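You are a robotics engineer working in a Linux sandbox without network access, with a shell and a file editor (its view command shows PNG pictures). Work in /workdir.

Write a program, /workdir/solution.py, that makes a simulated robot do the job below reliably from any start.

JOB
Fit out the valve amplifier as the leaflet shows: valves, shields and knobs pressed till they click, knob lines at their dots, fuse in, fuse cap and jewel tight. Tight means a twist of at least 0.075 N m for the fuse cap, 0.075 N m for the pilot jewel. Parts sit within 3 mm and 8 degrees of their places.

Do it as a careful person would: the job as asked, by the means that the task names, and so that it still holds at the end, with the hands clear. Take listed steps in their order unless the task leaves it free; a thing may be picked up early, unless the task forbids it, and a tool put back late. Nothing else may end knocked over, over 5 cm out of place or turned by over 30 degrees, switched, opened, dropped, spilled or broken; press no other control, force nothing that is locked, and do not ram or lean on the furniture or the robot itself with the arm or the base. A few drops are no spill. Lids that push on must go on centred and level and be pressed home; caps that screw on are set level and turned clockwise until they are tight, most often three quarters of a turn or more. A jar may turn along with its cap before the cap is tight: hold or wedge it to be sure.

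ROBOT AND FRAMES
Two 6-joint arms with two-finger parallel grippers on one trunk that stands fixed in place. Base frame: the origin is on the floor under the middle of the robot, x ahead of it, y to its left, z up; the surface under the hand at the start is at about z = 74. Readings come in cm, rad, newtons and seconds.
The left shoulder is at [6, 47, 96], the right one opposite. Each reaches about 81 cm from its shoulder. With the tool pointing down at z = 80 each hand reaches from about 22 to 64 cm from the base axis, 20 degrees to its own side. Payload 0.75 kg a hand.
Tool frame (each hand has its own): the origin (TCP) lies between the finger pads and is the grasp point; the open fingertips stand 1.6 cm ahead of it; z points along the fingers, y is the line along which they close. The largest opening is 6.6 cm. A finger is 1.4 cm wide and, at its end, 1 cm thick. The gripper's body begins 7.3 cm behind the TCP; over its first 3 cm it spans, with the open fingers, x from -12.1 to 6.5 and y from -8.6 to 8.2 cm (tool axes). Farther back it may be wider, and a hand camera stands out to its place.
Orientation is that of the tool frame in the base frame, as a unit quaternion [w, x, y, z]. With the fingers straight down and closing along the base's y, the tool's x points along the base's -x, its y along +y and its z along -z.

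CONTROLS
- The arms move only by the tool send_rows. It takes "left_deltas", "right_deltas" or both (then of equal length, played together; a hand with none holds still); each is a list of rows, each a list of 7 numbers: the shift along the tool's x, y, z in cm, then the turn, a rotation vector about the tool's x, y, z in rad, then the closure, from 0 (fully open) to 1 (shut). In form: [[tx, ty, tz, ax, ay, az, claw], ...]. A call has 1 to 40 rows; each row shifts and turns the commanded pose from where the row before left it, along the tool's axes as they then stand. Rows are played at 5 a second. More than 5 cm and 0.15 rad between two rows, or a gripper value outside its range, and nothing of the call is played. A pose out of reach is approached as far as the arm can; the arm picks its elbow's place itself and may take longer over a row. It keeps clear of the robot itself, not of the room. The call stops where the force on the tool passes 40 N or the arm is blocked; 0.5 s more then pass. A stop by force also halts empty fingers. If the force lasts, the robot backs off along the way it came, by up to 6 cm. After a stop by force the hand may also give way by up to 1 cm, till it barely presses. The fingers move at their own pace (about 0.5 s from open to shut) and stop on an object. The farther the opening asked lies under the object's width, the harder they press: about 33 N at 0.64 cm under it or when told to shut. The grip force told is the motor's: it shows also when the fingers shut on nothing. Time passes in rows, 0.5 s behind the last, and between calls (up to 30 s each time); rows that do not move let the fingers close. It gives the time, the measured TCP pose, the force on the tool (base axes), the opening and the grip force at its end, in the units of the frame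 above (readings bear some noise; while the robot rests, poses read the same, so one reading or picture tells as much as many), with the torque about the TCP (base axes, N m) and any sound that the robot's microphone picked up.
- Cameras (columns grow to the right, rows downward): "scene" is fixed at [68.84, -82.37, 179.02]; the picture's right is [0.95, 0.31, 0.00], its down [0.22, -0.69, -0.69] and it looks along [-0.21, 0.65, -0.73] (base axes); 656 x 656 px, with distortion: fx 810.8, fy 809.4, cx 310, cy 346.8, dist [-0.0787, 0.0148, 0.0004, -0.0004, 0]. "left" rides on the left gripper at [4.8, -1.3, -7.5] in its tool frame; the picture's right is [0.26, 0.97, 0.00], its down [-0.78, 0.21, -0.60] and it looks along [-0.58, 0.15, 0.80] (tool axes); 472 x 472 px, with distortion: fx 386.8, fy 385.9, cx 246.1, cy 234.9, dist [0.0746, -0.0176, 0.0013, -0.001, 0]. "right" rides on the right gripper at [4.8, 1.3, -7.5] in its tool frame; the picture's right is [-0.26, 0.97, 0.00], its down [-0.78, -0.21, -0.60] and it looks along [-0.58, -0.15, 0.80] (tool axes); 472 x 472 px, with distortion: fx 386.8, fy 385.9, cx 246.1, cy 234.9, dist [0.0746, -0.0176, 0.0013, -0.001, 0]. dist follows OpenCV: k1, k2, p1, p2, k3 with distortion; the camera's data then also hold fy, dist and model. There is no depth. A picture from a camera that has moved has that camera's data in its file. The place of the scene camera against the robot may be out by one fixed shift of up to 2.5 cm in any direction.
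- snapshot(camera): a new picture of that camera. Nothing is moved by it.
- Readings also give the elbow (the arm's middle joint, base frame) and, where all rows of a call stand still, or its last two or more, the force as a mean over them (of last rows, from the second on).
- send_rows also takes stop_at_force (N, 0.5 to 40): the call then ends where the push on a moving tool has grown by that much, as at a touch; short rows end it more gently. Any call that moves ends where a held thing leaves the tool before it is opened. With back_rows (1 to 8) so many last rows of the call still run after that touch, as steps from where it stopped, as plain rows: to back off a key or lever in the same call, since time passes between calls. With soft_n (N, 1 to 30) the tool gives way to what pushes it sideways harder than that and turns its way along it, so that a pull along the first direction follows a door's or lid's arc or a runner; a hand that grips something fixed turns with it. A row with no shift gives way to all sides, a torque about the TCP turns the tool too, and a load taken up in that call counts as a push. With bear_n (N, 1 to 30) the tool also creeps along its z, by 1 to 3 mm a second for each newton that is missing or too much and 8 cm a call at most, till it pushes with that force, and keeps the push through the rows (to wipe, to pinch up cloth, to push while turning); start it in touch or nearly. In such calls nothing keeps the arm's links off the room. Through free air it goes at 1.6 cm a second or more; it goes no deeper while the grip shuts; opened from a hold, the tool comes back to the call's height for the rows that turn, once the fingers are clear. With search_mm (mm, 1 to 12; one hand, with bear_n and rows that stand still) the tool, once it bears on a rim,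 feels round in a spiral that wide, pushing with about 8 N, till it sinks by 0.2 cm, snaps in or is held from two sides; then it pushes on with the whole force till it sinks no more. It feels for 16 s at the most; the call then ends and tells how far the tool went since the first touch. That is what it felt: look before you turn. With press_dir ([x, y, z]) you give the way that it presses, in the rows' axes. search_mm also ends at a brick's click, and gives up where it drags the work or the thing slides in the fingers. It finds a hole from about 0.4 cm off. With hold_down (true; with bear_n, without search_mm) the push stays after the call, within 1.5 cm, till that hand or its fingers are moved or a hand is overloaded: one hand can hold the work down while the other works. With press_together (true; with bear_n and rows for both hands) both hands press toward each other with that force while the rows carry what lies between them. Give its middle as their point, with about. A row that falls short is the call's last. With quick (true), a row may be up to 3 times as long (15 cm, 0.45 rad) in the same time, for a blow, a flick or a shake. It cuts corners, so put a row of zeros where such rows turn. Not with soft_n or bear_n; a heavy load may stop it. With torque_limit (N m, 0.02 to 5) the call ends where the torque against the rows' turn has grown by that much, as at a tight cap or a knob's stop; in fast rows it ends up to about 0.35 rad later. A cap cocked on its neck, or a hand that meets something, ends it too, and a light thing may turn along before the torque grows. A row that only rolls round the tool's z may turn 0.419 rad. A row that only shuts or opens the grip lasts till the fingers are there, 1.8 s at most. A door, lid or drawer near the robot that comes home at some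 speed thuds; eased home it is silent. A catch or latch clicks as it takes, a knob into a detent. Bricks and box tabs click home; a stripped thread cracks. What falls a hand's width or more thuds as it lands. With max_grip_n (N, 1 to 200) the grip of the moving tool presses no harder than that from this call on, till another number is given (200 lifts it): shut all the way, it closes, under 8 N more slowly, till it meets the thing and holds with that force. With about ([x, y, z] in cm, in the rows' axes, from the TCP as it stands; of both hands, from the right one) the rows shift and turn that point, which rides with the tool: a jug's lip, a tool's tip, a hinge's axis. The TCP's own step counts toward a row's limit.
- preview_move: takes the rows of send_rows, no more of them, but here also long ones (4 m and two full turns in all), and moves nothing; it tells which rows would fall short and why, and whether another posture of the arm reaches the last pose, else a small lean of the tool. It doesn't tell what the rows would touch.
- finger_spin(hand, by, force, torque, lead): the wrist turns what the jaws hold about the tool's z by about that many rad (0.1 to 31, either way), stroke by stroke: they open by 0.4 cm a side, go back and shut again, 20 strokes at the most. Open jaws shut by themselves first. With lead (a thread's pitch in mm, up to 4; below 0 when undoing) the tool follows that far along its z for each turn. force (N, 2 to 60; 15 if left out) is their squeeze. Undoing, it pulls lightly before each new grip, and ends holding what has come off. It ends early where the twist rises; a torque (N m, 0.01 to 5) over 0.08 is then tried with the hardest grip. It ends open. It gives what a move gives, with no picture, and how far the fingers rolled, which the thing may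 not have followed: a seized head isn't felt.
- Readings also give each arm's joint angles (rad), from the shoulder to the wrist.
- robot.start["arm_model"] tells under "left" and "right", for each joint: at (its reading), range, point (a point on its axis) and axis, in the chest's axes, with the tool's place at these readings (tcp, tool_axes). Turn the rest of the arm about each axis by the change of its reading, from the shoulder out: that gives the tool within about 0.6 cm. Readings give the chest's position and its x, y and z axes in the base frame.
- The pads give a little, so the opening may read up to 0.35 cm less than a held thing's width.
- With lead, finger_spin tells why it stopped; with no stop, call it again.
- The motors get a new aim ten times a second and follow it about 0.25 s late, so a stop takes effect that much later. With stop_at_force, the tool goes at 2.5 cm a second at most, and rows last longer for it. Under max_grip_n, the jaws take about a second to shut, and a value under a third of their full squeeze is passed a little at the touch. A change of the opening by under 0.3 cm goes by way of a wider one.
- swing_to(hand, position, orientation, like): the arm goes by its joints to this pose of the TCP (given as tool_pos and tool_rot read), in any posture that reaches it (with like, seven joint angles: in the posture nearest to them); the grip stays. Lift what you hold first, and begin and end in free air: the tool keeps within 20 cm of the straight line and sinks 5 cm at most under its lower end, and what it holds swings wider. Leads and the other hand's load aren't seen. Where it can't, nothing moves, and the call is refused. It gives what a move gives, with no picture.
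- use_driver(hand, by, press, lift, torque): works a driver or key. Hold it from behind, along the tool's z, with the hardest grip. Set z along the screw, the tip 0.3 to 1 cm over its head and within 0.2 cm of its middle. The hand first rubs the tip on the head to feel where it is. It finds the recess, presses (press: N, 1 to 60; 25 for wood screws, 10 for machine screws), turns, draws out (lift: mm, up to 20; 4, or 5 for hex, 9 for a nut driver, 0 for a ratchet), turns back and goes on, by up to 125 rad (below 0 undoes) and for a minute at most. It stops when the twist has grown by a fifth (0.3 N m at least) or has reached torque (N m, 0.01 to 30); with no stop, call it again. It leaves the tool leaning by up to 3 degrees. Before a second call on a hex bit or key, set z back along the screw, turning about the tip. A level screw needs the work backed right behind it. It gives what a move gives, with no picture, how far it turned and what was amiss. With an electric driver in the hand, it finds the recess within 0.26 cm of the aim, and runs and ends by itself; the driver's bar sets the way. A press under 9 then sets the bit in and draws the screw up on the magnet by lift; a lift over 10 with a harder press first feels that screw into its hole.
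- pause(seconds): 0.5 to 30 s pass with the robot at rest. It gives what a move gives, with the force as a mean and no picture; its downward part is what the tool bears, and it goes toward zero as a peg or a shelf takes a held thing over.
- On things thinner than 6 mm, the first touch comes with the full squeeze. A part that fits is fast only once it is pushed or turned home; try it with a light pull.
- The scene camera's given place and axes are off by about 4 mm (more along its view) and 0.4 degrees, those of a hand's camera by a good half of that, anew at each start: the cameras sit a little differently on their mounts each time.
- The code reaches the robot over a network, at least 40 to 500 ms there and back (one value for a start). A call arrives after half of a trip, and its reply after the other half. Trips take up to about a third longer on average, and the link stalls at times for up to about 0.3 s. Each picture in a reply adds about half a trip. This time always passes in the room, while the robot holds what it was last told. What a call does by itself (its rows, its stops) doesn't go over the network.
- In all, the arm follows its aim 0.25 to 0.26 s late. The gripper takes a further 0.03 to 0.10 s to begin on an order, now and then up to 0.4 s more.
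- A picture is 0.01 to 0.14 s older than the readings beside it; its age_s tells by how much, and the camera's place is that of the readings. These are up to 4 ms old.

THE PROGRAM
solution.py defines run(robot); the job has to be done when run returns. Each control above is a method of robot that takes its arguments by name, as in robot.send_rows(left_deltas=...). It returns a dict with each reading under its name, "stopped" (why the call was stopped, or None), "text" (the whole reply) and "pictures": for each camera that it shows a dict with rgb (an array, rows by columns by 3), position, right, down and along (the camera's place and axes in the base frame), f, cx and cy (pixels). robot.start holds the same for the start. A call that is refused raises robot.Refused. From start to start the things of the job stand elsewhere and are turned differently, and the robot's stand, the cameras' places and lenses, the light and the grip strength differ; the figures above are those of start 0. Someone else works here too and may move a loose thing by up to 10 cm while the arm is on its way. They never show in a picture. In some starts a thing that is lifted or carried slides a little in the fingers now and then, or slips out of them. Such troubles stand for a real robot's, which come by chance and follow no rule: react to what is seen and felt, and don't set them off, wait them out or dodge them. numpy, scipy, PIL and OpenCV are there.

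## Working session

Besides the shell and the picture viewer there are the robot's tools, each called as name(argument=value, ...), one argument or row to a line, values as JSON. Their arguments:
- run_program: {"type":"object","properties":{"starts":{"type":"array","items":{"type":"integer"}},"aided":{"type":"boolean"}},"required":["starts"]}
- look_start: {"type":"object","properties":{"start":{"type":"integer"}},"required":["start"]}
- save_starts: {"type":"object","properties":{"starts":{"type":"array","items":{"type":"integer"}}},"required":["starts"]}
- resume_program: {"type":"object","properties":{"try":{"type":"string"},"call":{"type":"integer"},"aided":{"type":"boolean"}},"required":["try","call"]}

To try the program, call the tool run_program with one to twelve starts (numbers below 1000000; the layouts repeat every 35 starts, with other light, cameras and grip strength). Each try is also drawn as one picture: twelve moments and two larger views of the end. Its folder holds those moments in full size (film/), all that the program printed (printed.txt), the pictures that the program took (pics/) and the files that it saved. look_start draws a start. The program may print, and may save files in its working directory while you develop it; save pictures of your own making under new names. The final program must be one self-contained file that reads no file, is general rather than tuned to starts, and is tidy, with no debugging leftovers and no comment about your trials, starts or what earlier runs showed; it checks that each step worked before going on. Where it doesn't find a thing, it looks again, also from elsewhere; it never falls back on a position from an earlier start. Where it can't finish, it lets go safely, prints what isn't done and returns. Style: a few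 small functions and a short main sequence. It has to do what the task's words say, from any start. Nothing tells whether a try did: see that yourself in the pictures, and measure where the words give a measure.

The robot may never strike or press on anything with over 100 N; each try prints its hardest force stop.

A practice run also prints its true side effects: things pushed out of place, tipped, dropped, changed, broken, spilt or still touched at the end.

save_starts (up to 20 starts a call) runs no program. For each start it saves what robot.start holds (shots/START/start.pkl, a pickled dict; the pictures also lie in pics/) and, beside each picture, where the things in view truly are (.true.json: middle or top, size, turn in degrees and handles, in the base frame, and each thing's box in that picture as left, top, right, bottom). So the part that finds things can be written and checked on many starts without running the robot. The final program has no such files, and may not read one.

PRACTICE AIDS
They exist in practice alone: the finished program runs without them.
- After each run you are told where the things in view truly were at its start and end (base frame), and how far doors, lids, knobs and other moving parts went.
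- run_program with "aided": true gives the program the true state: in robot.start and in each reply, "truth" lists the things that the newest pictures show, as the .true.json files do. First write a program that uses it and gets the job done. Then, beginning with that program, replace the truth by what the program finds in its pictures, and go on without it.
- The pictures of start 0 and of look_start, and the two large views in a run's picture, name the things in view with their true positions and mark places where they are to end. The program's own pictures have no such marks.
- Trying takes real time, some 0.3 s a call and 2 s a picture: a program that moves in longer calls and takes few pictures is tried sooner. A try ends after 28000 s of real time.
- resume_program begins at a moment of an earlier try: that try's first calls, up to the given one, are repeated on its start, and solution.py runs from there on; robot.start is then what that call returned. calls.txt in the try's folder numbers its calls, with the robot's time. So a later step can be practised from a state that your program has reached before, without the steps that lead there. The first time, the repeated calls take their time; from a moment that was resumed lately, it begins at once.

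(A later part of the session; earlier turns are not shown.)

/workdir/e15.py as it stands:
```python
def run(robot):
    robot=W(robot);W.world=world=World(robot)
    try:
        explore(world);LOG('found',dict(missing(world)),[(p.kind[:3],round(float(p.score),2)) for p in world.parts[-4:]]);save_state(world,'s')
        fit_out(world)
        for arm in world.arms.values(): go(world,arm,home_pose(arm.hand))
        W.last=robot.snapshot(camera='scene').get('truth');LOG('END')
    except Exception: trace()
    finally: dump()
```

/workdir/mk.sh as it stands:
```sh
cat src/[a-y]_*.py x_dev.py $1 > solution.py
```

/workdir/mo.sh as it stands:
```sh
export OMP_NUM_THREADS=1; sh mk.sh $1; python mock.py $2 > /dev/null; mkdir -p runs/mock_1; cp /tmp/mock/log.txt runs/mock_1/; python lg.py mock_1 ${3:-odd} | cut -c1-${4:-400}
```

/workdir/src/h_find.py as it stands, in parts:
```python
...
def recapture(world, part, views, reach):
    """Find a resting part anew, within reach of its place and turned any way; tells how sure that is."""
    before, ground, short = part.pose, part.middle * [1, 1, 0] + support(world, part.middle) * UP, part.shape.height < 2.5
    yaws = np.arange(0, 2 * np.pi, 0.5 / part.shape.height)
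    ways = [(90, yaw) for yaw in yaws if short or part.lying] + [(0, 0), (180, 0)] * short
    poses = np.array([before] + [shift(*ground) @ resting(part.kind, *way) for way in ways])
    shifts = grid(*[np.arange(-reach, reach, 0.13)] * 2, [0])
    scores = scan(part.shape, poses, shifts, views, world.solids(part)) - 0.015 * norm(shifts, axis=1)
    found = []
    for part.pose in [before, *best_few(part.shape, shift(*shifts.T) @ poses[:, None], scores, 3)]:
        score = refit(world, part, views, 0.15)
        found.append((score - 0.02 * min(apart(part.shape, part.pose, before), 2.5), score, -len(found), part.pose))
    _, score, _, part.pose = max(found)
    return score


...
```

```bash
cd /workdir; cat src/k_seat.py src/m_main.py x_dev.py; cat lg.py st.py
```

```text
# ---------------------------------------------------------------- fitting the parts

PUSHES = {'rectifier': (9, 21), 'power': (9, 21), 'preamp': (12, 21), 'shield': (3, 15), 'knob': (6, 15)}  # N
COVERED = {'shield': 5.6, 'cap': 2.15}  # how high above its seat a part passes the top of the one that it covers
SPOTS = grid(*[np.arange(-12, 13) * 0.03] * 2, [0])  # where a seat may be, about where it is thought to be
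THREAD, TIGHT = 17, 0.17  # full strokes that a thread is long; the torque, in N m, that is beyond the joints' friction


def entry_pose(world, arm, seat):
    """How the held part goes on: a knob with its line toward its dot, a screw ready for its first stroke."""
    grasp = best_grasp(world, arm, arm.part, world.seat(seat), arm.hold, True, off_line(ANGLES) * (seat.kind == 'knob'))
    return world.seat(seat) @ grasp @ arm.hold @ turn('z', STROKE / 2 * (seat.kind in SCREWED))


def stroke(arm, axis, tool, start, end, force=0.0):
    """Turn a tool pose about an upright axis from one angle to another; False if the hand was stopped."""
    angles = np.linspace(start, end, 2 + int(abs(end - start) / 0.1))[1:]
    return arm.follow(arm.joints(axis @ turn('z', angles) @ inv(axis) @ tool) + arm.push(force), 1.5, not force)


def thread_caught(arm, axis):
    """Give a cap its first stroke and try it with a light pull."""
    start = arm.pose
    stroke(arm, axis, start, 0.0, -STROKE, 3.0)
    aim, height = arm.aim, arm.pose[2, 3]
    arm.send([arm.joints(shift(z=0.4) @ arm.pose) + arm.lag(arm.q, -1.0 * (np.arange(6) == 1)) - arm.push(3.0)], 2)
    caught = arm.pose[2, 3] - height < 0.25 and arm.holding
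    LOG('pull %.2f' % (arm.pose[2, 3] - height))  #DBG
    if caught:
        return arm.send([aim]) or True
    stroke(arm, axis, shift(z=0.4) @ start, -STROKE, 0.0)
    return False


def gone_in(world, arm, seat, depth):
    """Whether the held part, which has sunk so far under the rim, is in its seat."""
    if seat.kind in SCREWED:
        return depth > 0.2 and thread_caught(arm, world.seat(seat))
    if seat.kind == 'fuse' and depth > 1.2:
        before, arm.views = arm.hold, []
        arm.look()
        measure_hold(arm)
        return arm.hold[:3, 2] @ before[:3, 2] > np.cos(15 * DEG)
    return arm.clicked


def peck(world, arm, seat, tool):
    """Set the part on its seat's rim, each time at the likeliest spot left, till it goes in or meets something else."""
    rim, clicks = seat.rim - seat.foot, arm.clicks
    odds, drift, height, landings = np.exp(-(norm(SPOTS, axis=1) / 0.19) ** 2), np.zeros(3), rim, []
    for k in range(18):
        spot = SPOTS[(np.exp(-(norm(SPOTS - SPOTS[:, None], axis=-1) / 0.09) ** 2) @ odds).argmax()] - drift
        aim, top = shift(*spot) @ tool, max(rim, height) if k else COVERED.get(seat.kind, rim)
        if k:
            arm.line(shift(z=top + 0.5 - height) @ arm.pose, 0.6)
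        arm.reach(shift(z=top + 0.3) @ aim, 0.06, 0.6)
        if top > rim + 2:
            arm.reach(shift(z=rim + 0.3) @ aim, 0.06, 0.6)
        x, y, height = lower(arm, aim, rim, *PUSHES.get(seat.kind, (3, 3)))
        LOG('peck', k, '%.0f,%.0f,%.0f' % (10 * (spot[0] + x), 10 * (spot[1] + y), 10 * height), arm.heard)  #DBG
        if gone_in(world, arm, seat, max([rim] + [h for h in landings if h < rim + 0.6]) - height):
            return True
        if not arm.holding or arm.clicks < clicks or np.hypot(x, y) > 0.6 or not (
                -0.45 < height - rim < (1.6 if seat.kind == 'cap' else 0.6)):
            break
        odds *= 1 - 0.85 * np.exp(-(norm(SPOTS - spot - [x, y, 0], axis=1) / 0.08) ** 2)
        drift, landings = 0.7 * drift + 0.3 * np.clip([x, y, 0], -0.2, 0.2), landings + [height]
    arm.line(shift(z=COVERED.get(seat.kind, rim) + 1.0 - height) @ arm.pose, 0.6)
    return False


def insert(world, arm, seat):
    """Bring the held part over its seat and push it in, with a new look at its hold whenever it won't go."""
    part, clicks, arm.heard = arm.part, arm.clicks, ''
    for _ in range(3):
        tool = hover(world, arm, lambda: entry_pose(world, arm, seat), COVERED.get(seat.kind, seat.rim - seat.foot) + 1.3)
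        if peck(world, arm, seat, tool):
            part.pose, part.seat, part.done = world.seat(seat), seat, seat.kind not in TURNED
            return let_go(arm)
        if arm.clicks < clicks:
            break
    raise Trouble(f'the {part.kind} did not go in')


def take_hold(world, part):
    """Bring the open hand that suits best about a seated part; gives that arm, the part's pose and the tool's."""
    holds = all_holds(part.kind)
    holds = holds[holds[:, 2, 2] < -0.35]
    costs = np.array([grasp_costs(world, arm, part, part.pose, holds, True, True) for arm in world.arms.values()])
    costs = costs + maximum_filter1d(costs, 3, mode='wrap').clip(max=50)
    if costs.min() == np.inf:
        raise Trouble(f'the hand finds no room at the seated {part.kind}')
    hand, hold, yaw = np.unravel_index(costs.argmin(), costs.shape)
    arm, tool = list(world.arms.values())[hand], part.pose @ YAWS[yaw] @ inv(holds[hold])
    travel(world, arm, tool @ shift(z=-BACK), open_width(part, True))
    view = arm.look()
    drift = arm.pose @ arm.rig.eye(arm.hand) @ inv(view.pose)
    LOG('take', arm.hand, '%d y%d' % (np.arccos(-tool[2, 2]) / DEG, yaw * 15), view.labels, (arm.miss(drift @ arm.pose) * 10).round())  #DBG
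    close_in(arm, drift @ tool)
    arm.part, arm.hold, arm.heard = part, holds[hold], 'snap'
    return arm, drift @ part.pose, drift @ tool


def seize(world, arm, squeeze=200):
    """Shut the fingers on a seated part."""
    arm.grip(max_grip_n=squeeze)
    if not arm.holding:
        raise Trouble(f'the fingers missed the {arm.part.kind}')


def twist(world, arm, axis, tool, angle, squeeze=200):
    """Grip a seated part and turn it by one stroke; gives the torque that it held against that."""
    now = inv(axis) @ arm.pose @ inv(tool) @ axis
    stroke(arm, axis, tool, np.arctan2(now[1, 0], now[0, 0]), -angle / 2)
    off = arm.settle(axis @ turn('z', -angle / 2) @ inv(axis) @ tool)
    seize(world, arm, squeeze)
    before=arm.pose  #DBG
    stroke(arm, axis, tool, -angle / 2, angle / 2, 3.0)
    torque = arm.reply[arm.hand + '_wrist_torque'][2]
    p1,o1,m1=arm.pose,arm.opening,arm.miss(axis @ turn('z', angle / 2) @ inv(axis) @ tool)  #DBG
    if arm.part.kind == 'knob' and not arm.clicked:
        press_again(arm, axis @ turn('z', angle / 2) @ inv(axis) @ tool)
    arm.grip(open_width(arm.part))
    W.tw.append('%d:%d%s/%.0f/%.0f' % (norm(gap(before, p1)[3:]) / DEG, 100*(torque - arm.reply[arm.hand + '_wrist_torque'][2]), '' if o1>1.5 else 'X', off*10, -m1[2]*10))  #DBG
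    return torque - arm.reply[arm.hand + '_wrist_torque'][2]


def press_again(arm, tool):
    """Seat a knob that has popped off its catch."""
    for lift in (0.0, 0.3, 0.5):
        arm.reach(shift(z=lift) @ tool)
        lower(arm, tool, 1.0, 15, 15)
        LOG('again', lift, arm.heard)  #DBG
        if arm.clicked:
            return
    arm.line(shift(z=LIFT) @ tool, 0.6)
    arm.part.seat = arm.part.pose = None
    raise Trouble('the knob came off')


def tighten(world, part):
    """Screw a cap down in long strokes, then in short ones till it holds against the fingers."""
    arm, axis, tool = take_hold(world, part)
    torques = [0.0, 0.0]
    try:  #DBG
      while part.strokes < THREAD + 14:
        torques.append(twist(world, arm, axis, tool, -STROKE if part.strokes < THREAD else -STROKE / 2))
        part.strokes += 1
        if part.strokes > THREAD and np.median(torques[-3:]) > TIGHT:
            break
    finally: LOG('twists', arm.reply[arm.hand + '_grip_force'], *W.tw); W.tw = []  #DBG
    let_go(arm)
    if np.median(torques[-5:]) < TIGHT / 2:
        part.strokes = THREAD - 6
        raise Trouble(f'the {part.kind} does not come tight')


def line_error(world, part):
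    """How far the line of a seated knob points past its dot; a knob that isn't there counts as lost."""
    views = []
    for _ in range(3):
        views += filter(None, [look_at(world, part.middle, 18, views)])
        for view in views[-1:]:
            part.pose = world.seat(part.seat)
            pose, score = fit(part.shape, part.pose, [view], part.pose, [0.1, 0.1, 0.05, 0, 0, 0])
            line, clear = knob_line(view, pose)
            LOG('dot %.0f %.2f %.2f' % (line / DEG, clear, score), view.labels, true_yaw(part))  #DBG
            if clear > 0.25:
                return line
    lose(world, part, part.middle)
    raise Trouble('the knob is not on its shaft')


def point_at_dot(world, part):
    for _ in range(5):
        line = line_error(world, part)
        if abs(line) < 5 * DEG:
            return
        arm, axis, tool = take_hold(world, part)
        count = 1 + int(abs(line) / (35 * DEG))
        for _ in range(count):
            twist(world, arm, axis, tool, -line / count, 12)
        LOG('twists', *W.tw, arm.heard); W.tw = []  #DBG
        let_go(arm)
    raise Trouble('the knob does not point at its dot')


def unlatched(world):
    """How many of the parts that should click have been heard to pop out and not to snap in again."""
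    return (sum(part.seat is not None and part.kind in PUSHES for part in world.parts)
            - sum(arm.clicks for arm in world.arms.values()))


def press_home(world, point):
    """Press the seated parts nearest to a point, one by one, till the one that had popped out snaps in."""
    tops = {(part.seat.x, part.seat.y): part for seat in SEATS for part in [world.seated(seat)] if part and part.kind in PUSHES}
    for part in sorted(tops.values(), key=lambda part: norm((part.middle - point)[:2]))[:3]:
        if unlatched(world) > 0:
            arm, _, tool = take_hold(world, part)
            arm.heard, part.done = '', part.kind != 'knob'
            seize(world, arm)
            lower(arm, tool, 9.0, *PUSHES[part.kind])
            LOG('home', part.kind, arm.heard)  #DBG
            let_go(arm)


# ---------------------------------------------------------------- the job

def explore(world):
    views = find_chassis(world)[-1:] + calibrate(world, 'right', 5) + calibrate(world, 'left', 4)
    for x, y in ((-26, 14), (-30, 0), (-20, 20), (-26, -8)):
        views += filter(None, [look_at(world, (world.rig.chassis() @ shift(x, y, -4))[:3, 3], 30)])
    find_furniture(world, views)
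    spots = bench(world, 0.33)
    survey(world, spots[spots[:, 2] < PLATE], 29, views)


def check_chassis(world):
    """Find the chassis anew, since work on it may have shifted it."""
    rig, before = world.rig, world.rig.chassis()
    rig.spread[24:, 24:] += np.diag([0.6, 0.6, 0.04]) ** 2
    view = look_at(world, (before @ shift(-2, -4))[:3, 3], 25, (), ['right'], True)
    if not (view and view.labels):
        rig.spread[24:, 24:] += np.diag([3, 3, 0.2]) ** 2
        find_chassis(world)
    LOG('chassis', (gap(before, rig.chassis()) * [10, 10, 10, 57, 57, 57])[[0, 1, 5]].round(1))  #DBG
    for part in world.parts:
        if part.seat:
            part.pose = world.seat(part.seat)


def search(world):
    """Look for missing parts, first about the place where one was last seen and then everywhere."""
    spots = bench(world, 0.33)
    if world.lost_at is not None:
        survey(world, spots[norm((spots - world.lost_at)[:, :2], axis=1) < 13], 24)
    survey(world, spots, 22)
    world.lost_at = None
    if missing(world):
        world.ghosts = []
    LOG('searched', dict(missing(world)), [(p.kind, round(p.score, 2), miss(world, p)) for p in world.parts[-2:]])  #DBG


def choose_part(world, seat):
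    """The loose part that is easiest to get into a seat, with whatever stood in its way moved aside."""
    if not world.loose(seat.kind):
        raise Trouble(f'no loose {seat.kind} was found')
    part = min(world.loose(seat.kind), key=lambda part: pick_costs(world, part).min())
    for _ in range(3):
        other = blocker(world, part)
        move = other and plan_aside(world, other, part.middle)
        LOG('aside', other.kind, bool(move)) if other else 0  #DBG
        if not move:
            break
        if locate(world, move[0], other) < 1.0:
            pick(world, move[0], other, move[1])
            set_down(world, move[0], [move[2]])
    return part


def fetch(world, seat):
    """Get a part of the right kind into a seat, by way of other places and the other hand if need be."""
    part = choose_part(world, seat)
    for _ in range(7):
        cost, arm, hold, stop = plan(world, part, seat)
        if locate(world, arm or world.arms['right'], part) > 0.8:
            continue
        if cost == np.inf:
            break
        upright_knob = stop is None and part.kind == 'knob' and part.pose[2, 2] > 0.5
        pick(world, arm, part, *knob_hold(world, arm, part, seat) if upright_knob else [hold])
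        if stop is None:
            return insert(world, arm, seat)
        set_down(world, arm, [stop])
    raise Trouble(f'no way was found to take the {part.kind} to its seat')


def open_seats(world):
    return [seat for seat in SEATS if not (world.seated(seat) and world.seated(seat).done)]


def work_on(world, seat):
    """Fill a seat, see to it that no part has popped out by that, and turn the part if it needs turning."""
    if not world.seated(seat):
        if missing(world) and (world.lost_at is not None or not world.loose(seat.kind)):
            search(world)
        press_home(world, world.seat(seat)[:3, 3])
        fetch(world, seat)
    part = world.seated(seat)
    if seat.kind in SCREWED:
        tighten(world, part)
        check_chassis(world)
    if seat.kind == 'knob':
        point_at_dot(world, part)
    part.done = True
    press_home(world, part.middle)
    LOG('unlatched', unlatched(world)) if unlatched(world) else 0  #DBG
    world.arms['right'].clicks += unlatched(world)


def fit_out(world):
    """Fill the seats in the leaflet's order, starting afresh on one after a mishap."""
    mishaps, upset = Counter(), False
    while open_seats(world):
        seat = open_seats(world)[0]
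        LOG('=====', SEATS.index(seat), seat.kind) if not upset else 0  #DBG
        try:
            if upset:
                empty_hands(world)
                check_chassis(world)
            work_on(world, seat)
            upset = False
            save_state(world, 's%d' % SEATS.index(seat))  #DBG
        except Trouble as trouble:
            mishaps[seat], upset = mishaps[seat] + 1, True
            LOG('TROUBLE', trouble)  #DBG
            if W.n > 2600 or mishaps[seat] > 4: raise  #DBG
            if mishaps[seat] > 7:
                raise
            print(f'{trouble}; trying again')


import pickle,time,os,sys
np.set_printoptions(linewidth=220,suppress=True,precision=2)
_f=None
def LOG(*a):
    global _f
    _f=_f or open('log.txt','w');print('[%d %.0fs]'%(W.n,time.process_time()),*a,file=_f,flush=True)
class W:
    tw=[];n=0;T={};pics=0;last=None;world=None
    def __init__(s,r): s.r=r;s.start=r.start;s.Refused=r.Refused;s.note(r.start);pickle.dump(r.start,open('start.pkl','wb'))
    def note(s,r):
        if r.get('truth'): W.last=r['truth']
        for t in r.get('truth',[]): W.T[(t['name'],tuple(t['centre']))]=t
    def __getattr__(s,k):
        f=getattr(s.r,k)
        def g(**kw):
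            r=f(**kw);W.n+=1;s.note(r)
            if r.get('stopped') and 'torque grew' not in r['stopped']: LOG('STOP',r['stopped'][:200])
            for l in r.get('text','').split('\n'):
                if 'out of reach' in l: LOG('SHORT',sys._getframe(2).f_code.co_name,sys._getframe(3).f_code.co_name,l[l.find('(row'):][:110])
            if r.get('heard'): LOG('HEARD',r['heard'])
            return r
        return g
def note_picture(a,picture,view,tag=''):
    w=W.world
    with open('pics%d.pk'%(W.pics//80),'ab') as f: pickle.dump(dict(tag=tag,h=a.hand,pic={**picture,'rgb':cv2.imencode('.png',picture['rgb'])[1]},pose=view.pose,q=view.q,x=a.rig.x.copy(),eye=view.eye,opening=a.opening,truth=W.last,n=W.n,labels=view.labels,
        held=a.part and (a.part.kind,a.hold),parts=[(p.kind,p.pose,p.seat and tuple(p.seat)) for p in w.parts],rack=w.rack,table=w.table,leaflet=w.leaflet),f)
    LOG('pic',W.pics,a.hand,view.pose[:3,3].round(0),a.q.round(1),view.labels,getattr(view,'shot',np.zeros(0)).round(1));W.pics+=1
def truth(name,near=None):
    c=[t for t in W.T.values() if name in t['name']]
    return min(c,key=lambda t:norm(np.array(t['centre'][:2])-near[:2])) if near is not None else c
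def now(name,near):
    c=[t for t in W.last or [] if name in t['name']]
    return min(c,key=lambda t:norm(np.array(t['centre'])-near)) if c else None
def dump(): pickle.dump(list(W.T.values()),open('truth.pkl','wb'))
NAME={'rectifier':'rectifier','power':'power valve','preamp':'preamp','shield':'shield','fuse':'glass fuse','cap':'fuse cap','jewel':'jewel','knob':'knob'}
def to_true(world):
    ch=truth('chassis')
    return shift(*ch[0]['centre'])@turn('z',ch[0]['yaw']*DEG)@inv(world.rig.chassis()) if ch else np.eye(4)
def miss(world,part,pose=None,local=False):
    pose=to_true(world)@(part.pose if pose is None else pose);m=(pose@shift(z=part.shape.height/2))[:3,3];t=now(NAME[part.kind],m)
    if not t or norm(m-t['centre'])>2: return None
    e=(m-t['centre'])*10
    return 'e%.0f,%.0f,%.0f'%tuple(pose[:3,:3].T@e if local else e)+' t%.0f/%s'%(np.arccos(pose[2,2].clip(-1,1))/DEG,t.get('tilt'))
def save_state(world,name):
    pickle.dump(dict(x=world.rig.x,spread=world.rig.spread,mount=world.rig.mount,rack=world.rack,table=world.table,leaflet=world.leaflet,parts=[(p.kind,p.pose,p.seat and tuple(p.seat)) for p in world.parts],T=W.T,
        arms={h:(a.sag,a.aim,a.claw) for h,a in world.arms.items()}),open(name+'.ck','wb'));LOG('CHECKPOINT',name)
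def load_state(world,f):
    d=pickle.load(open(f,'rb'));r=world.rig;r.x,r.spread,r.mount,world.rack,world.leaflet=d['x'],d['spread'],d['mount'],d['rack'],d['leaflet'];W.T.update(d['T']);world.table=d.get('table',world.rack)
    for k,p,s,*t in d['parts']: world.parts.append(Part(k,p));world.parts[-1].seat=Seat(*s) if s else None;world.parts[-1].score=0;world.parts[-1].done=bool(s)
    for h,a in world.arms.items(): 
        sag,_,a.claw=d['arms'][h]
        if sag.ndim==1: a.sag=sag
def trace():
    import traceback;LOG('EXC'," ".join(l for l in traceback.format_exc().split("\n")[-9:] if "^^" not in l and "~~" not in l)[-420:])
def resumed(robot,run,name):
    robot=W(robot);here=robot.start;robot.start=pickle.load(open(f'/workdir/runs/{run}/start.pkl','rb'));pickle.dump(robot.start,open('start.pkl','wb'));tc=Arm.take_charge;Arm.take_charge=lambda s:0;W.world=world=World(robot);Arm.take_charge=tc
    for a in world.arms.values(): a.note(here);a.heard='';a.take_charge()
    load_state(world,f'/workdir/runs/{run}/{name}.ck');world.arms['right'].clicks+=unlatched(world);return world
def true_yaw(part):
    t,ch=now('knob',part.middle),now('chassis',part.middle)
    return 'true %d'%((t['yaw']-ch['yaw']+180)%360-180) if t and ch and norm(t['centre']-part.middle)<2 else ''
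SV=[]
_send=Arm.send
def send(self,aims,rest=1,**o):
    import sys
    q0,a0=self.q,self.aim;r=_send(self,aims,rest,**o);f=sys._getframe(1)
    SV.append(dict(n=W.n,h=self.hand,q0=q0,a0=a0,aims=np.array(aims),q=self.q,ok=r,rest=rest,by=[f.f_code.co_name,f.f_back.f_code.co_name,f.f_back.f_back.f_code.co_name],part=self.part and self.part.kind,F=self.reply[self.hand+'_contact_force'],T=self.reply[self.hand+'_wrist_torque'],goal=f.f_locals.get('q'),t=self.reply['time'],J=self.reply.get(self.hand+'_joint angles'),P=self.reply[self.hand+'_tool_pos'],R=self.reply[self.hand+'_tool_rot']))
    return r
Arm.send=send
def dump(): pickle.dump(list(W.T.values()),open('truth.pkl','wb'));pickle.dump(SV,open('sv.pkl','wb'))
import sys,re,glob
for d in sorted(glob.glob('/workdir/runs/%s*'%sys.argv[1])) if '_' not in sys.argv[1] else ['/workdir/runs/'+sys.argv[1]]:
    rows=[''];n=0
    for l in open(d+'/log.txt'):
        m=re.match(r'\[(\d+) (\d+)s\] (.*)',l);t=m.group(3) if m else l.rstrip()
        if m: n,cpu=m.group(1),m.group(2)
        if re.match(r'pic |  f |CHECKP|HEARD (snap|pop)$',t): continue
        t=re.sub(r'STOP stopped in row (\d+) \((.)\w+ hand\): the (held thing|force|arm)[^;]*',r'STOP\1\2 \3',t);t=re.sub(r'^(leads .*|chassis \[ ?(-?0\.\d? *){3}\])$','',t);t=re.sub(r'(searched .*?) \[.*, \((.*)\)\]',r'\1 \2',t).replace('is no longer where it was','GONE')
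        if not t: continue
        t=re.sub(r' +',' ',t).replace('. ',' ').replace('.]',']').replace('[ ','[').replace('-0 ','0 ').replace('-0]','0]').replace('-0,','0,').replace('np.float64','').replace('sight 0','S').replace('hold 0','H').replace('peck ','p').replace('route ','').replace('; the commanded pose is now the measured one','').replace(' None','')
        if t.startswith('grip') and len(sys.argv)<4: continue
        if t.startswith('====='): rows.append('%s@%s'%(t[6:],n))
        else: rows[-1]+=' | '+t
    print('##',d[14:],n,'calls',cpu,'s')
    mode=sys.argv[2] if len(sys.argv)>2 else 'odd'
    for r in rows:
        if mode=='all' or re.search(mode if mode!='odd' else r'TROUBLE|FAILED|EXC|STOP|HEARD|p[3-9] |S\.1|H\.[01]|found \{\'',r): print(r[:1500])
import sys,re,glob,numpy as np,collections as C
P=C.defaultdict(list);H=C.defaultdict(list);S=C.defaultdict(list);T=C.Counter();N=C.defaultdict(list)
for d in sorted(sum([glob.glob('/workdir/runs/%s_*'%a) for a in sys.argv[1:]],[])):
    kind='';t0=0
    for l in open(d+'/log.txt'):
        m=re.match(r'\[(\d+) (\d+)s\] (.*)',l)
        if not m: continue
        t=m.group(3)
        if t.startswith('====='):
            if kind: N[kind].append(int(m.group(1))-t0)
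            kind=t.split()[2];t0=int(m.group(1));P[kind].append(0)
        if t.startswith('peck'): P[kind][-1]+=1
        e=re.search(r'e(-?\d+),(-?\d+),(-?\d+) t',t)
        if t.startswith('hold') and e: H[kind].append([float(t.split()[1]),*map(int,e.groups())])
        if t.startswith('sight') and e: S[kind].append([float(t.split()[1]),*map(int,e.groups())])
        if t.startswith('TROUBLE'): T[t[8:]]+=1
for k in P:
    h,s=np.array(H[k]).reshape(-1,4),np.array(S[k]).reshape(-1,4)
    f=lambda a:'n%d sc%.2f xy50/90 %.1f/%.1f >4:%d'%(len(a),np.median(a[:,0]),*np.percentile(np.hypot(a[:,1],a[:,2]),[50,90]),(np.linalg.norm(a[:,1:],axis=1)>4.5).sum()) if len(a) else ''
    print(k,'calls',int(np.median(N[k] or [0])),'| H',f(h),'| S',f(s),'\n   pecks',*sorted(P[k]))
for t,n in T.most_common(): print(n,t)
```

```bash
cd /workdir; sed -i 's/+ \[(0, 0), (180, 0)\] \* short/+ [(0, 0), (180, 0)] * int(short)/' src/h_find.py; time sh mo.sh e15.py 1 all 330; cat mock.py
```

```text
## mock_1 73 calls 6 s
 | charge left [0 0 0 0 0 0] | charge right [0 0 0 0 0 0] | found {} [('kno', 1.0), ('kno', 1.0), ('kno', 1.0), ('shi', 1.0)]
0 rectifier@55 | 6.3 l30/6.3>r15/6.3 | locate 0.60 0.0 e7,-1,0 t0/0 | S.60 lead 0.00 [0 0 0] e7,-1,0 t0/0 | down [3 -18 -2] lean 0 | EXC tion.py", line 1488, in hover if measure_hold(arm) < 0.6: File "solution.py", line 1473, in measure_hold LOG('hold %.2f/%.2f' % (score, found[0][1]), (gap(PAD, arm.hold@inv(before)@PAD) * [10, 
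"""Kinematic stand-in for the robot: catches crashes before a real run."""
import pickle,sys,os,numpy as np
os.makedirs('/tmp/mock',exist_ok=True);src=open('/workdir/solution.py').read();os.chdir('/tmp/mock');os.system('rm -f pics*.pk')
G={};exec(compile(src,'solution.py','exec'),G);globals().update({k:v for k,v in G.items() if k[0]!='_'})
import glob,json
class Mock:
    class Refused(Exception): pass
    def __init__(s,n):
        s.start=pickle.load(open(f'/workdir/shots/{n}/start.pkl','rb'));s.T={h:read_pose(s.start,h) for h in SIDE};s.o={h:6.6 for h in SIDE}
        s.start['truth']=sum([json.load(open(f))['things'] for f in glob.glob(f'/workdir/shots/{n}/pics/*.true.json')],[])
        s.m={h:inv(s.T[h])@camera_pose(s.start['pictures'][h]) for h in SIDE};s.n=0
    def reply(s):
        r=dict(s.start,stopped=None,text='')
        for h in SIDE: r[h+'_tool_pos']=s.T[h][:3,3];r[h+'_tool_rot']=np.roll(Rotation.from_matrix(s.T[h][:3,:3]).as_quat(),1);r[h+'_opening']=s.o[h];r[h+'_wrist_torque']=[0,0,.3*(s.o[h]<2.3)]
        return r
    def send_rows(s,**k):
        w=G['W'].world;out={};T0=dict(s.T)
        for h in SIDE:
            for r in k.get(h+'_deltas',[]):
                assert norm(r[:3])<=5 and norm(r[3:6])<=.15,r
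                s.T[h]=s.T[h]@step(r[:6]);s.o[h]=6.6*(1-r[6]);a=w.arms[h]
                if r[6]==1:
                    p=a.part or min((p for p in w.parts if p.pose is not None),key=lambda p:norm(p.middle-s.T[h][:3,3]));s.o[h]=p.shape.thickness-.1
        f=sys._getframe()
        while f and f.f_code.co_name!='lower': f=f.f_back
        if f and 'miss' in f.f_locals and f.f_locals['miss'][2]<.5 and f.f_locals['firm']>3 and not f.f_locals['arm'].clicked: out['heard']='snap'
        if f and 'miss' in f.f_locals and f.f_locals['miss'][2]<0.1: s.T=T0
        if k.get('torque_limit'):
            s.n+=1
            if s.n%8>4: out['stopped']='the torque'
        return dict(s.reply(),**out)
    def swing_to(s,hand,position,orientation,like):
        s.T[hand]=read_pose({hand+'_tool_pos':position,hand+'_tool_rot':orientation},hand);return s.reply()
    def snapshot(s,camera):
        C=s.T[camera]@s.m[camera];return dict(s.reply(),pictures={camera:dict(s.start['pictures'][camera],position=C[:3,3],right=C[:3,0],down=C[:3,1],along=C[:3,2])})
if __name__=='__main__':
    run=glob.glob(f'/workdir/runs/02[23]_start{sys.argv[1]}')[0];m=Mock(int(sys.argv[1]));ch=[t for t in m.start['truth'] if 'chassis' in t['name']][0]
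    *P,rack,leaf=pickle.load(open(run+'/found.pkl','rb'))
    G['find_board']=lambda *a:(1,np.r_[ch['centre'][:2],ch['yaw']*DEG]);G['Rig'].learn=lambda s,v,*a:setattr(v,'labels',9) or 9
    def ff(w,v): w.rack,w.leaflet,w.table=rack,leaf,rack
    def fp(w,*a):
        if not w.parts: w.parts=[G['Part'](*p) for p in P]
        for p in w.parts: p.score=1
    G['find_furniture'],G['find_parts']=ff,fp;G['fit']=lambda s,pose,*a,**k:(pose,.6);G['paint']=lambda *a:0;G['knob_line']=lambda *a:(np.random.choice([0,0,0,0,0,1.5]),1)
    tc=G['thread_caught'];G['thread_caught']=lambda *a:tc(*a) or True
    A=G['Arm'];A.lag=lambda *a:np.zeros(6);A.DOUBT=A.DOUBT*1e-3;sc=G['scan'];G['scan']=lambda *a:sc(*a)*0-.01*norm(a[2],axis=1)
    G['run'](m);print(open('log.txt').read())
real	0m5.626s
user	0m5.474s
sys	0m0.210s
```

```bash
cd /workdir; tail -3 /tmp/mock/log.txt
```

```text
[69 5s] down [  3. -18.  -2.] lean 0
[73 5s] pic 26 left [28. -8. 98.] [ 1.2  0.9  0.6  0.1  1.1 -0.2] 9 []
[73 6s] EXC tion.py", line 1488, in hover     if measure_hold(arm) < 0.6:   File "solution.py", line 1473, in measure_hold     LOG('hold %.2f/%.2f' % (score, found[0][1]), (gap(PAD, arm.hold@inv(before)@PAD) * [10, 10, 10, 57, 57, 57])[[0,2,4]].round(), miss(world, arm.part, arm.views[-1].pose @ inv(views[0].pose) @ arm.hold, True), 'L%d'%arm.views[-1].labels)  #DBG NameError: name 'world' is not defined. Did you mean: 'World'? 
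```

```bash
cd /workdir; sed -i 's/miss(world, arm.part, arm.views\[-1\].pose/miss(W.world, arm.part, arm.views[-1].pose/' src/j_hand.py; time sh mo.sh e15.py 1 all 330; tail -2 /tmp/mock/log.txt
```

```text
## mock_1 900 calls 72 s
 | charge left [0 0 0 0 0 0] | charge right [0 0 0 0 0 0] | found {} [('kno', 1.0), ('kno', 1.0), ('kno', 1.0), ('shi', 1.0)]
0 rectifier@55 | 6.3 l30/6.3>r15/6.3 | locate 0.60 0.0 e7,-1,0 t0/0 | S.60 lead 0.00 [0 0 0] e7,-1,0 t0/0 | down [3 -18 -2] lean 0 | H.60/0.60 [0 0 0] L9 | H.60/0.60 [0 0 0] L9 | 3.2 r15/6.3 | locate 0.60 0.0 | S.60 lead 0.00 [0 0 0] | H.60/0.60 [0 0 0] L9 | H.60/0.60 [0 0 0] L9 | p0 0,0,2 snap
1 power@118 | 6.3 l0/6.2>r30/4.2 | locate 0.60 0.0 e6,1,-1 t0/0 | S.60 lead 0.00 [0 0 0] e6,1,-1 t0/0 | down [-16 2 -2] lean 0 | H.60/0.60 [0 0 0] L9 | H.60/0.60 [0 0 0] L9 | 3.8 r30/4.2 | locate 0.60 0.0 | S.60 lead 0.00 [0 0 0] | H.60/0.60 [0 0 0] L9 | H.60/0.60 [0 0 0] L9 | p0 0,0,2 snap
2 power@180 | 4.5 r38/6.2 | locate 0.65 0.0 e6,0,-2 t0/0 | S.60 lead 0.00 [0 0 0] e6,0,-2 t0/0 | H.60/0.60 [0 0 0] L9 | H.60/0.60 [0 0 0] L9 | p0 0,0,2 snap
3 preamp@213 | 3.0 r15/3.0 | locate 0.65 0.0 e6,1,2 t0/0 | S.60 lead 0.00 [0 0 0] e6,1,2 t0/0 | H.60/0.60 [0 0 0] L9 | H.60/0.60 [0 0 0] L9 | p0 0,0,0 snap
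4 preamp@245 | 2.9 r8/3.9 | locate 0.65 0.0 e6,-1,-1 t0/0 | S.60 lead 0.00 [0 0 0] e6,-1,-1 t0/0 | H.60/0.60 [0 0 0] L9 | H.60/0.60 [0 0 0] L9 | p0 0,0,0 snap
5 preamp@274 | 2.9 r15/3.0 | locate 0.65 0.0 e6,0,1 t0/0 | S.60 lead 0.00 [0 0 0] e6,0,1 t0/0 | H.60/0.60 [0 0 0] L9 | H.60/0.60 [0 0 0] L9 | p0 0,0,0 snap
6 shield@303 | 5.5 r38/3.4 | locate 0.60 0.0 e5,1,-1 t0/0 | S.60 lead 0.00 [0 0 0] e5,1,-1 t0/0 | H.60/0.60 [0 0 0] L9 | H.60/0.60 [0 0 0] L9 | p0 0,0,1 snap
7 shield@335 | 4.2 r22/3.4 | locate 0.60 0.0 e5,-1,2 t0/0 | S.60 lead 0.00 [0 0 0] e5,-1,2 t0/0 | H.60/0.60 [0 0 0] L9 | H.60/0.60 [0 0 0] L9 | p0 0,0,1 snap
8 shield@370 | 4.5 r22/4.4 | locate 0.60 0.0 e7,-1,-1 t0/0 | S.60 lead 0.00 [0 0 0] e7,-1,-1 t0/0 | H.60/0.60 [0 0 0] L9 | H.60/0.60 [0 0 0] L9 | p0 0,0,1 snap
9 fuse@403 | 4.2 r0/2.6 | locate 0.65 0.0 e5,-1,0 t0/0 | S.60 lead 0.00 [0 0 0] e5,-1,0 t0/0 | H.60/0.60 [0 0 0] L9 | H.60/0.60 [0 0 0] L9 | p0 0,0,-1  | H.60/0.60 [0 0 0] L9
10 cap@441 | 5.3 r22/1.2 | locate 0.60 0.0 | S.60 lead 0.00 [0 0 0] | H.60/0.60 [0 0 0] L9 | H.60/0.60 [0 0 0] L9 | p0 0,0,-1  | pull 0.90 | take right 22 y90 9 [0 0 0] | twists 0.2 59:30/0/-4 59:30/0/-4 59:30/0/-4 59:30/0/-4 59:30/0/-4 59:30/0/-4 59:30/0/-4 59:30/0/-4 59:30/0/-4 59:30/0/-4 59:30/0/-4 59:30/0/-4 59:30/0/-4 59:30
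11 jewel@563 | 3.7 r0/0.9 | locate 0.60 0.0 | S.60 lead 0.00 [0 0 0] | H.60/0.60 [0 0 0] L9 | H.60/0.60 [0 0 0] L9 | p0 0,0,0  | pull 0.74 | take right 0 y90 9 [0 0 0] | twists 0.2 60:30/0/-3 60:30/0/-3 60:30/0/-3 60:30/0/-3 60:30/0/-3 60:30/0/-3 60:30/0/-3 60:30/0/-3 60:30/0/-3 60:30/0/-3 60:30/0/-3 60:30/0/-3 60:30/0/-3 60:30/
12 knob@678 | 2.8 r0/1.1 | locate 0.60 0.0 e4,-3,2 t0/0 | S.60 lead 0.00 [0 0 0] e4,-3,2 t0/0 | H.60/0.60 [0 0 0] L9 | line 0 1.00 | H.60/0.60 [0 0 0] L9 | line 0 1.00 | p0 0,0,0 snap | dot 0 1.00 0.60 9 
13 knob@710 | 3.1 r0/1.1 | locate 0.60 0.0 e3,-1,0 t0/0 | S.60 lead 0.00 [0 0 0] e3,-1,0 t0/0 | H.60/0.60 [0 0 0] L9 | line 0 1.00 | H.60/0.60 [0 0 0] L9 | line 0 1.00 | p0 0,0,0 snap | dot 0 1.00 0.60 9 
14 knob@741 | 3.3 r0/1.1 | locate 0.60 0.0 e3,-1,-1 t0/0 | S.60 lead 0.00 [0 0 0] e3,-1,-1 t0/0 | H.60/0.60 [0 0 0] L9 | line 0 1.00 | H.60/0.60 [0 0 0] L9 | line 0 1.00 | p0 0,0,0 snap | dot 86 1.00 0.60 9  | take right 0 y90 9 [0 0 0] | twists 28:30/0/-4 28:30/0/-4 28:30/0/-4 snap | dot 0 1.00 0.60 9 
15 knob@795 | 10.9 r-90/1.1L>r45/1.1 | locate 0.60 0.0 e4,1,0 t90/87 | S.60 lead 0.00 [0 0 0] e4,1,0 t90/87 | down [3 -12 1] lean 0 | H.60/0.60 [0 0 0] L9 | line 0 1.00 | H.60/0.60 [0 0 0] L9 | line 0 1.00 | 6.7 r45/1.1 | locate 0.60 0.0 | S.60 lead 0.00 [0 0 0] | H.60/0.60 [0 0 0] L9 | line 0 1.00 | H.60/0.60 [0 0 0] L9 | line 
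16 knob@864 | 4.1 r0/1.1 | locate 0.60 0.0 e5,0,-3 t0/0 | S.60 lead 0.00 [0 0 0] e5,0,-3 t0/0 | H.60/0.60 [0 0 0] L9 | line 0 1.00 | H.60/0.60 [0 0 0] L9 | line 0 1.00 | p0 0,0,0 snap | dot 0 1.00 0.60 9  | EXC W.last=robot.snapshot(camera='scene').get('truth');LOG('END') File "solution.py", line 1894, in g r=f(**kw);W.n+=1;s.no
[898 72s] CHECKPOINT s16
[900 72s] EXC     W.last=robot.snapshot(camera='scene').get('truth');LOG('END')   File "solution.py", line 1894, in g     r=f(**kw);W.n+=1;s.note(r)   File "/workdir/mock.py", line 35, in snapshot     C=s.T[camera]@s.m[camera];return dict(s.reply(),pictures={camera:dict(s.start['pictures'][camera],position=C[:3,3],right=C[:3,0],down=C[:3,1],along=C[:3,2])}) KeyError: 'scene' 
real	1m11.283s
user	1m11.104s
sys	0m0.573s
```

```bash
cd /workdir; sh mk.sh e15.py
```

```text
(no output)
```

run_program(
  starts=[1,5,14,28],
  aided=true,
)

```text
start 1: the program ran to its end; ended at 7 s after 5 calls; force stops 0; side effects: none; picture: runs/047_start1/film.png
truly, at the start (base frame, cm): amplifier chassis middle [56.4, -23.4, 79.7], turned -48.0 degrees; glass fuse middle [39.6, -3.1, 76.0], turned -45.0 degrees; rectifier valve middle [59.9, 8.2, 78.6], turned -65.0 degrees; power valve middle [41.8, 23.2, 77.9], turned 86.0 degrees; power valve middle [49.8, 7.1, 78.4], turned -45.0 degrees; preamp valve middle [39.0, 4.2, 77.6], turned -45.0 degrees; valve shield middle [36.6, 15.6, 77.1], turned -166.0 degrees; preamp valve middle [43.0, 0.3, 77.6], turned -45.0 degrees; valve shield middle [46.4, 3.7, 78.7], turned -45.0 degrees; preamp valve middle [47.0, -3.7, 77.6], turned -45.0 degrees; valve shield middle [50.3, -0.3, 78.7], turned -45.0 degrees; pointer knob middle [26.4, -9.4, 75.0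], turned 122.0 degrees; pointer knob middle [32.8, -9.9, 76.4], turned -45.0 degrees; pointer knob middle [36.8, -13.9, 76.4], turned -45.0 degrees; pointer knob middle [32.2, -2.5, 76.4], turned -45.0 degrees; pointer knob middle [36.2, -6.5, 76.4], turned -45.0 degrees
truly, at the end (base frame, cm): amplifier chassis middle [56.4, -23.4, 79.7], turned -48.0 degrees; glass fuse middle [39.6, -3.1, 76.0], turned -45.0 degrees; rectifier valve middle [59.9, 8.2, 78.6], turned -65.0 degrees; power valve middle [41.8, 23.2, 77.9], turned 86.0 degrees; power valve middle [49.8, 7.1, 78.4], turned -45.0 degrees; preamp valve middle [39.0, 4.2, 77.6], turned -45.0 degrees; valve shield middle [36.6, 15.6, 77.1], turned -166.0 degrees; preamp valve middle [43.0, 0.3, 77.6], turned -45.0 degrees; valve shield middle [46.4, 3.7, 78.7], turned -45.0 degrees; preamp valve middle [47.0, -3.7, 77.6], turned -45.0 degrees; valve shield middle [50.3, -0.3, 78.7], turned -45.0 degrees; pointer knob middle [26.4, -9.4, 75.0], turned 122.0 degrees; pointer knob middle [32.8, -9.9, 76.4], turned -45.0 degrees; pointer knob middle [36.8, -13.9, 76.4], turned -45.0 degrees; pointer knob middle [32.2, -2.5, 76.4], turned -45.0 degrees; pointer knob middle [36.2, -6.5, 76.4], turned -45.0 degrees

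start 5: the program ran to its end; ended at 7 s after 5 calls; force stops 0; side effects: none; picture: runs/047_start5/film.png
truly, at the start (base frame, cm): amplifier chassis middle [61.0, -13.7, 79.7], turned -47.0 degrees; glass fuse middle [43.1, 7.5, 76.0], turned -45.0 degrees; rectifier valve middle [65.6, 19.3, 75.6], turned -41.0 degrees; power valve middle [53.5, 27.7, 77.9], turned 51.0 degrees; power valve middle [53.3, 17.7, 78.4], turned -45.0 degrees; preamp valve middle [42.6, 14.8, 77.6], turned -45.0 degrees; valve shield middle [42.3, 23.9, 77.1], turned 122.0 degrees; preamp valve middle [46.5, 10.9, 77.6], turned -45.0 degrees; valve shield middle [49.9, 14.3, 78.7], turned -45.0 degrees; preamp valve middle [50.5, 6.9, 77.6], turned -45.0 degrees; valve shield middle [53.9, 10.3, 78.7], turned -45.0 degrees; pointer knob middle [32.4, 4.7, 76.4], turned -45.0 degrees; pointer knob middle [32.9, -4.2, 74.8], turned 168.0 degrees; pointer knob middle [38.9, -7.3, 74.8], turned 176.0 degrees; pointer knob middle [35.8, 8.1, 76.4], turned -45.0 degrees; pointer knob middle [39.7, 4.1, 76.4], turned -45.0 degrees
truly, at the end (base frame, cm): amplifier chassis middle [61.0, -13.7, 79.7], turned -47.0 degrees; glass fuse middle [43.1, 7.5, 76.0], turned -45.0 degrees; rectifier valve middle [65.6, 19.3, 75.6], turned -41.0 degrees; power valve middle [53.5, 27.7, 77.9], turned 51.0 degrees; power valve middle [53.3, 17.7, 78.4], turned -45.0 degrees; preamp valve middle [42.6, 14.8, 77.6], turned -45.0 degrees; valve shield middle [42.3, 23.9, 77.1], turned 122.0 degrees; preamp valve middle [46.5, 10.9, 77.6], turned -45.0 degrees; valve shield middle [49.9, 14.3, 78.7], turned -45.0 degrees; preamp valve middle [50.5, 6.9, 77.6], turned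 -45.0 degrees; valve shield middle [53.9, 10.3, 78.7], turned -45.0 degrees; pointer knob middle [32.4, 4.7, 76.4], turned -45.0 degrees; pointer knob middle [32.9, -4.2, 74.8], turned 168.0 degrees; pointer knob middle [38.9, -7.3, 74.8], turned 176.0 degrees; pointer knob middle [35.8, 8.1, 76.4], turned -45.0 degrees; pointer knob middle [39.7, 4.1, 76.4], turned -45.0 degrees

start 14: the program ran to its end; ended at 8 s after 5 calls; force stops 0; side effects: none; picture: runs/047_start14/film.png
truly, at the start (base frame, cm): amplifier chassis middle [58.1, -23.1, 79.7], turned -48.0 degrees; glass fuse middle [39.6, -3.1, 76.0], turned -45.0 degrees; rectifier valve middle [61.3, 9.0, 75.5], turned -53.0 degrees; power valve middle [42.1, 19.4, 77.9], turned 53.0 degrees; power valve middle [49.8, 7.1, 78.4], turned -45.0 degrees; preamp valve middle [39.0, 4.2, 77.6], turned -45.0 degrees; valve shield middle [36.5, 13.2, 77.1], turned -153.0 degrees; preamp valve middle [43.0, 0.3, 77.6], turned -45.0 degrees; valve shield middle [46.4, 3.7, 78.7], turned -45.0 degrees; preamp valve middle [47.0, -3.7, 77.6], turned -45.0 degrees; valve shield middle [50.3, -0.3, 78.7], turned -45.0 degrees; pointer knob middle [23.5, -8.2, 75.0], turned 106.0 degrees; pointer knob middle [31.1, -14.8, 75.0], turned -35.0 degrees; pointer knob middle [41.0, -19.2, 74.8], turned -92.0 degrees; pointer knob middle [32.2, -2.5, 76.4], turned -45.0 degrees; pointer knob middle [36.2, -6.5, 76.4], turned -45.0 degrees
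truly, at the end (base frame, cm): amplifier chassis middle [58.1, -23.1, 79.7], turned -48.0 degrees; glass fuse middle [39.6, -3.1, 76.0], turned -45.0 degrees; rectifier valve middle [61.3, 9.0, 75.5], turned -53.0 degrees; power valve middle [42.1, 19.4, 77.9], turned 53.0 degrees; power valve middle [49.8, 7.1, 78.4], turned -45.0 degrees; preamp valve middle [39.0, 4.2, 77.6], turned -45.0 degrees; valve shield middle [36.5, 13.2, 77.1], turned -153.0 degrees; preamp valve middle [43.0, 0.3, 77.6], turned -45.0 degrees; valve shield middle [46.4, 3.7, 78.7], turned -45.0 degrees; preamp valve middle [47.0, -3.7, 77.6], turned -45.0 degrees; valve shield middle [50.3, -0.3, 78.7], turned -45.0 degrees; pointer knob middle [23.5, -8.2, 75.0], turned 106.0 degrees; pointer knob middle [31.1, -14.8, 75.0], turned -35.0 degrees; pointer knob middle [41.0, -19.2, 74.8], turned -92.0 degrees; pointer knob middle [32.2, -2.5, 76.4], turned -45.0 degrees; pointer knob middle [36.2, -6.5, 76.4], turned -45.0 degrees

start 28: the program ran to its end; ended at 8 s after 5 calls; force stops 0; side effects: none; picture: runs/047_start28/film.png
truly, at the start (base frame, cm): amplifier chassis middle [63.0, -16.6, 79.7], turned -50.0 degrees; glass fuse middle [46.7, 4.0, 76.0], turned -45.0 degrees; rectifier valve middle [73.7, 11.9, 78.6], turned 19.0 degrees; power valve middle [54.9, 25.5, 77.9], turned 104.0 degrees; power valve middle [56.9, 14.1, 78.4], turned -45.0 degrees; preamp valve middle [46.1, 11.3, 77.6], turned -45.0 degrees; valve shield middle [42.7, 20.4, 77.1], turned -175.0 degrees; preamp valve middle [50.1, 7.4, 77.6], turned -45.0 degrees; valve shield middle [53.5, 10.7, 78.7], turned -45.0 degrees; preamp valve middle [54.0, 3.4, 77.6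], turned -45.0 degrees; valve shield middle [57.4, 6.8, 78.7], turned -45.0 degrees; pointer knob middle [29.4, 4.0, 74.8], turned -73.0 degrees; pointer knob middle [34.2, -3.6, 74.8], turned -80.0 degrees; pointer knob middle [38.6, -8.2, 74.8], turned 158.0 degrees; pointer knob middle [36.0, 11.4, 74.8], turned -147.0 degrees; pointer knob middle [43.3, 0.6, 76.4], turned -45.0 degrees
truly, at the end (base frame, cm): amplifier chassis middle [63.0, -16.6, 79.7], turned -50.0 degrees; glass fuse middle [46.7, 4.0, 76.0], turned -45.0 degrees; rectifier valve middle [73.7, 11.9, 78.6], turned 19.0 degrees; power valve middle [54.9, 25.5, 77.9], turned 104.0 degrees; power valve middle [56.9, 14.1, 78.4], turned -45.0 degrees; preamp valve middle [46.1, 11.3, 77.6], turned -45.0 degrees; valve shield middle [42.7, 20.4, 77.1], turned -175.0 degrees; preamp valve middle [50.1, 7.4, 77.6], turned -45.0 degrees; valve shield middle [53.5, 10.7, 78.7], turned -45.0 degrees; preamp valve middle [54.0, 3.4, 77.6], turned -45.0 degrees; valve shield middle [57.4, 6.8, 78.7], turned -45.0 degrees; pointer knob middle [29.4, 4.0, 74.8], turned -73.0 degrees; pointer knob middle [34.2, -3.6, 74.8], turned -80.0 degrees; pointer knob middle [38.6, -8.2, 74.8], turned 158.0 degrees; pointer knob middle [36.0, 11.4, 74.8], turned -147.0 degrees; pointer knob middle [43.3, 0.6, 76.4], turned -45.0 degrees
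```

```bash
cd /workdir; python lg.py 047 all | cut -c1-900
```

```text
## 047_start1 5 calls 0 s
 | charge left [0 -14 -2 -2 -2 0] | charge right [1 -6 -5 -2 -2 1] | EXC File "solution.py", line 382, in note self.reply, self.q = reply, inverse(self.hand, read_pose(reply, self.hand)) File "solution.py", line 96, in read_pose T = shift(*reply[hand + '_tool_pos']) KeyError: 'right_tool_pos' 
## 047_start14 5 calls 0 s
 | charge left [0 -11 -4 -2 1 -2] | charge right [0 -6 -6 0 0 0] | EXC File "solution.py", line 382, in note self.reply, self.q = reply, inverse(self.hand, read_pose(reply, self.hand)) File "solution.py", line 96, in read_pose T = shift(*reply[hand + '_tool_pos']) KeyError: 'right_tool_pos' 
## 047_start28 5 calls 0 s
 | charge left [0 -11 -3 0 0 0] | charge right [0 -8 -5 -2 1 0] | EXC File "solution.py", line 382, in note self.reply, self.q = reply, inverse(self.hand, read_pose(reply, self.hand)) File "solution.py", line 96, in read_pose T = shift(*reply[hand + '_tool_pos']) KeyError: 'right_tool_pos' 
## 047_start5 5 calls 0 s
 | charge left [1 -9 -5 -3 3 1] | charge right [1 -13 -1 -3 -1 1] | EXC File "solution.py", line 382, in note self.reply, self.q = reply, inverse(self.hand, read_pose(reply, self.hand)) File "solution.py", line 96, in read_pose T = shift(*reply[hand + '_tool_pos']) KeyError: 'right_tool_pos' 
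```

```bash
cd /workdir; cat runs/047_start1/calls.txt | cut -c1-200; grep -n -A8 "def look" src_bak2/c_arm.py
```

```text
1 0.8 s swing_to
2 1.6 s swing_to
3 4.7 s send_rows
4 7.1 s send_rows
5 7.2 s snapshot
100:    def look(self, wide=False):
101-        picture = self.robot.snapshot(camera=self.hand)['pictures'][self.hand]
102-        view = self.rig.view(self.hand, picture, self.opening)
103-        self.rig.learn(view, wide)
104-        note_picture(self, picture, view)  #DBG
105-        return view
```

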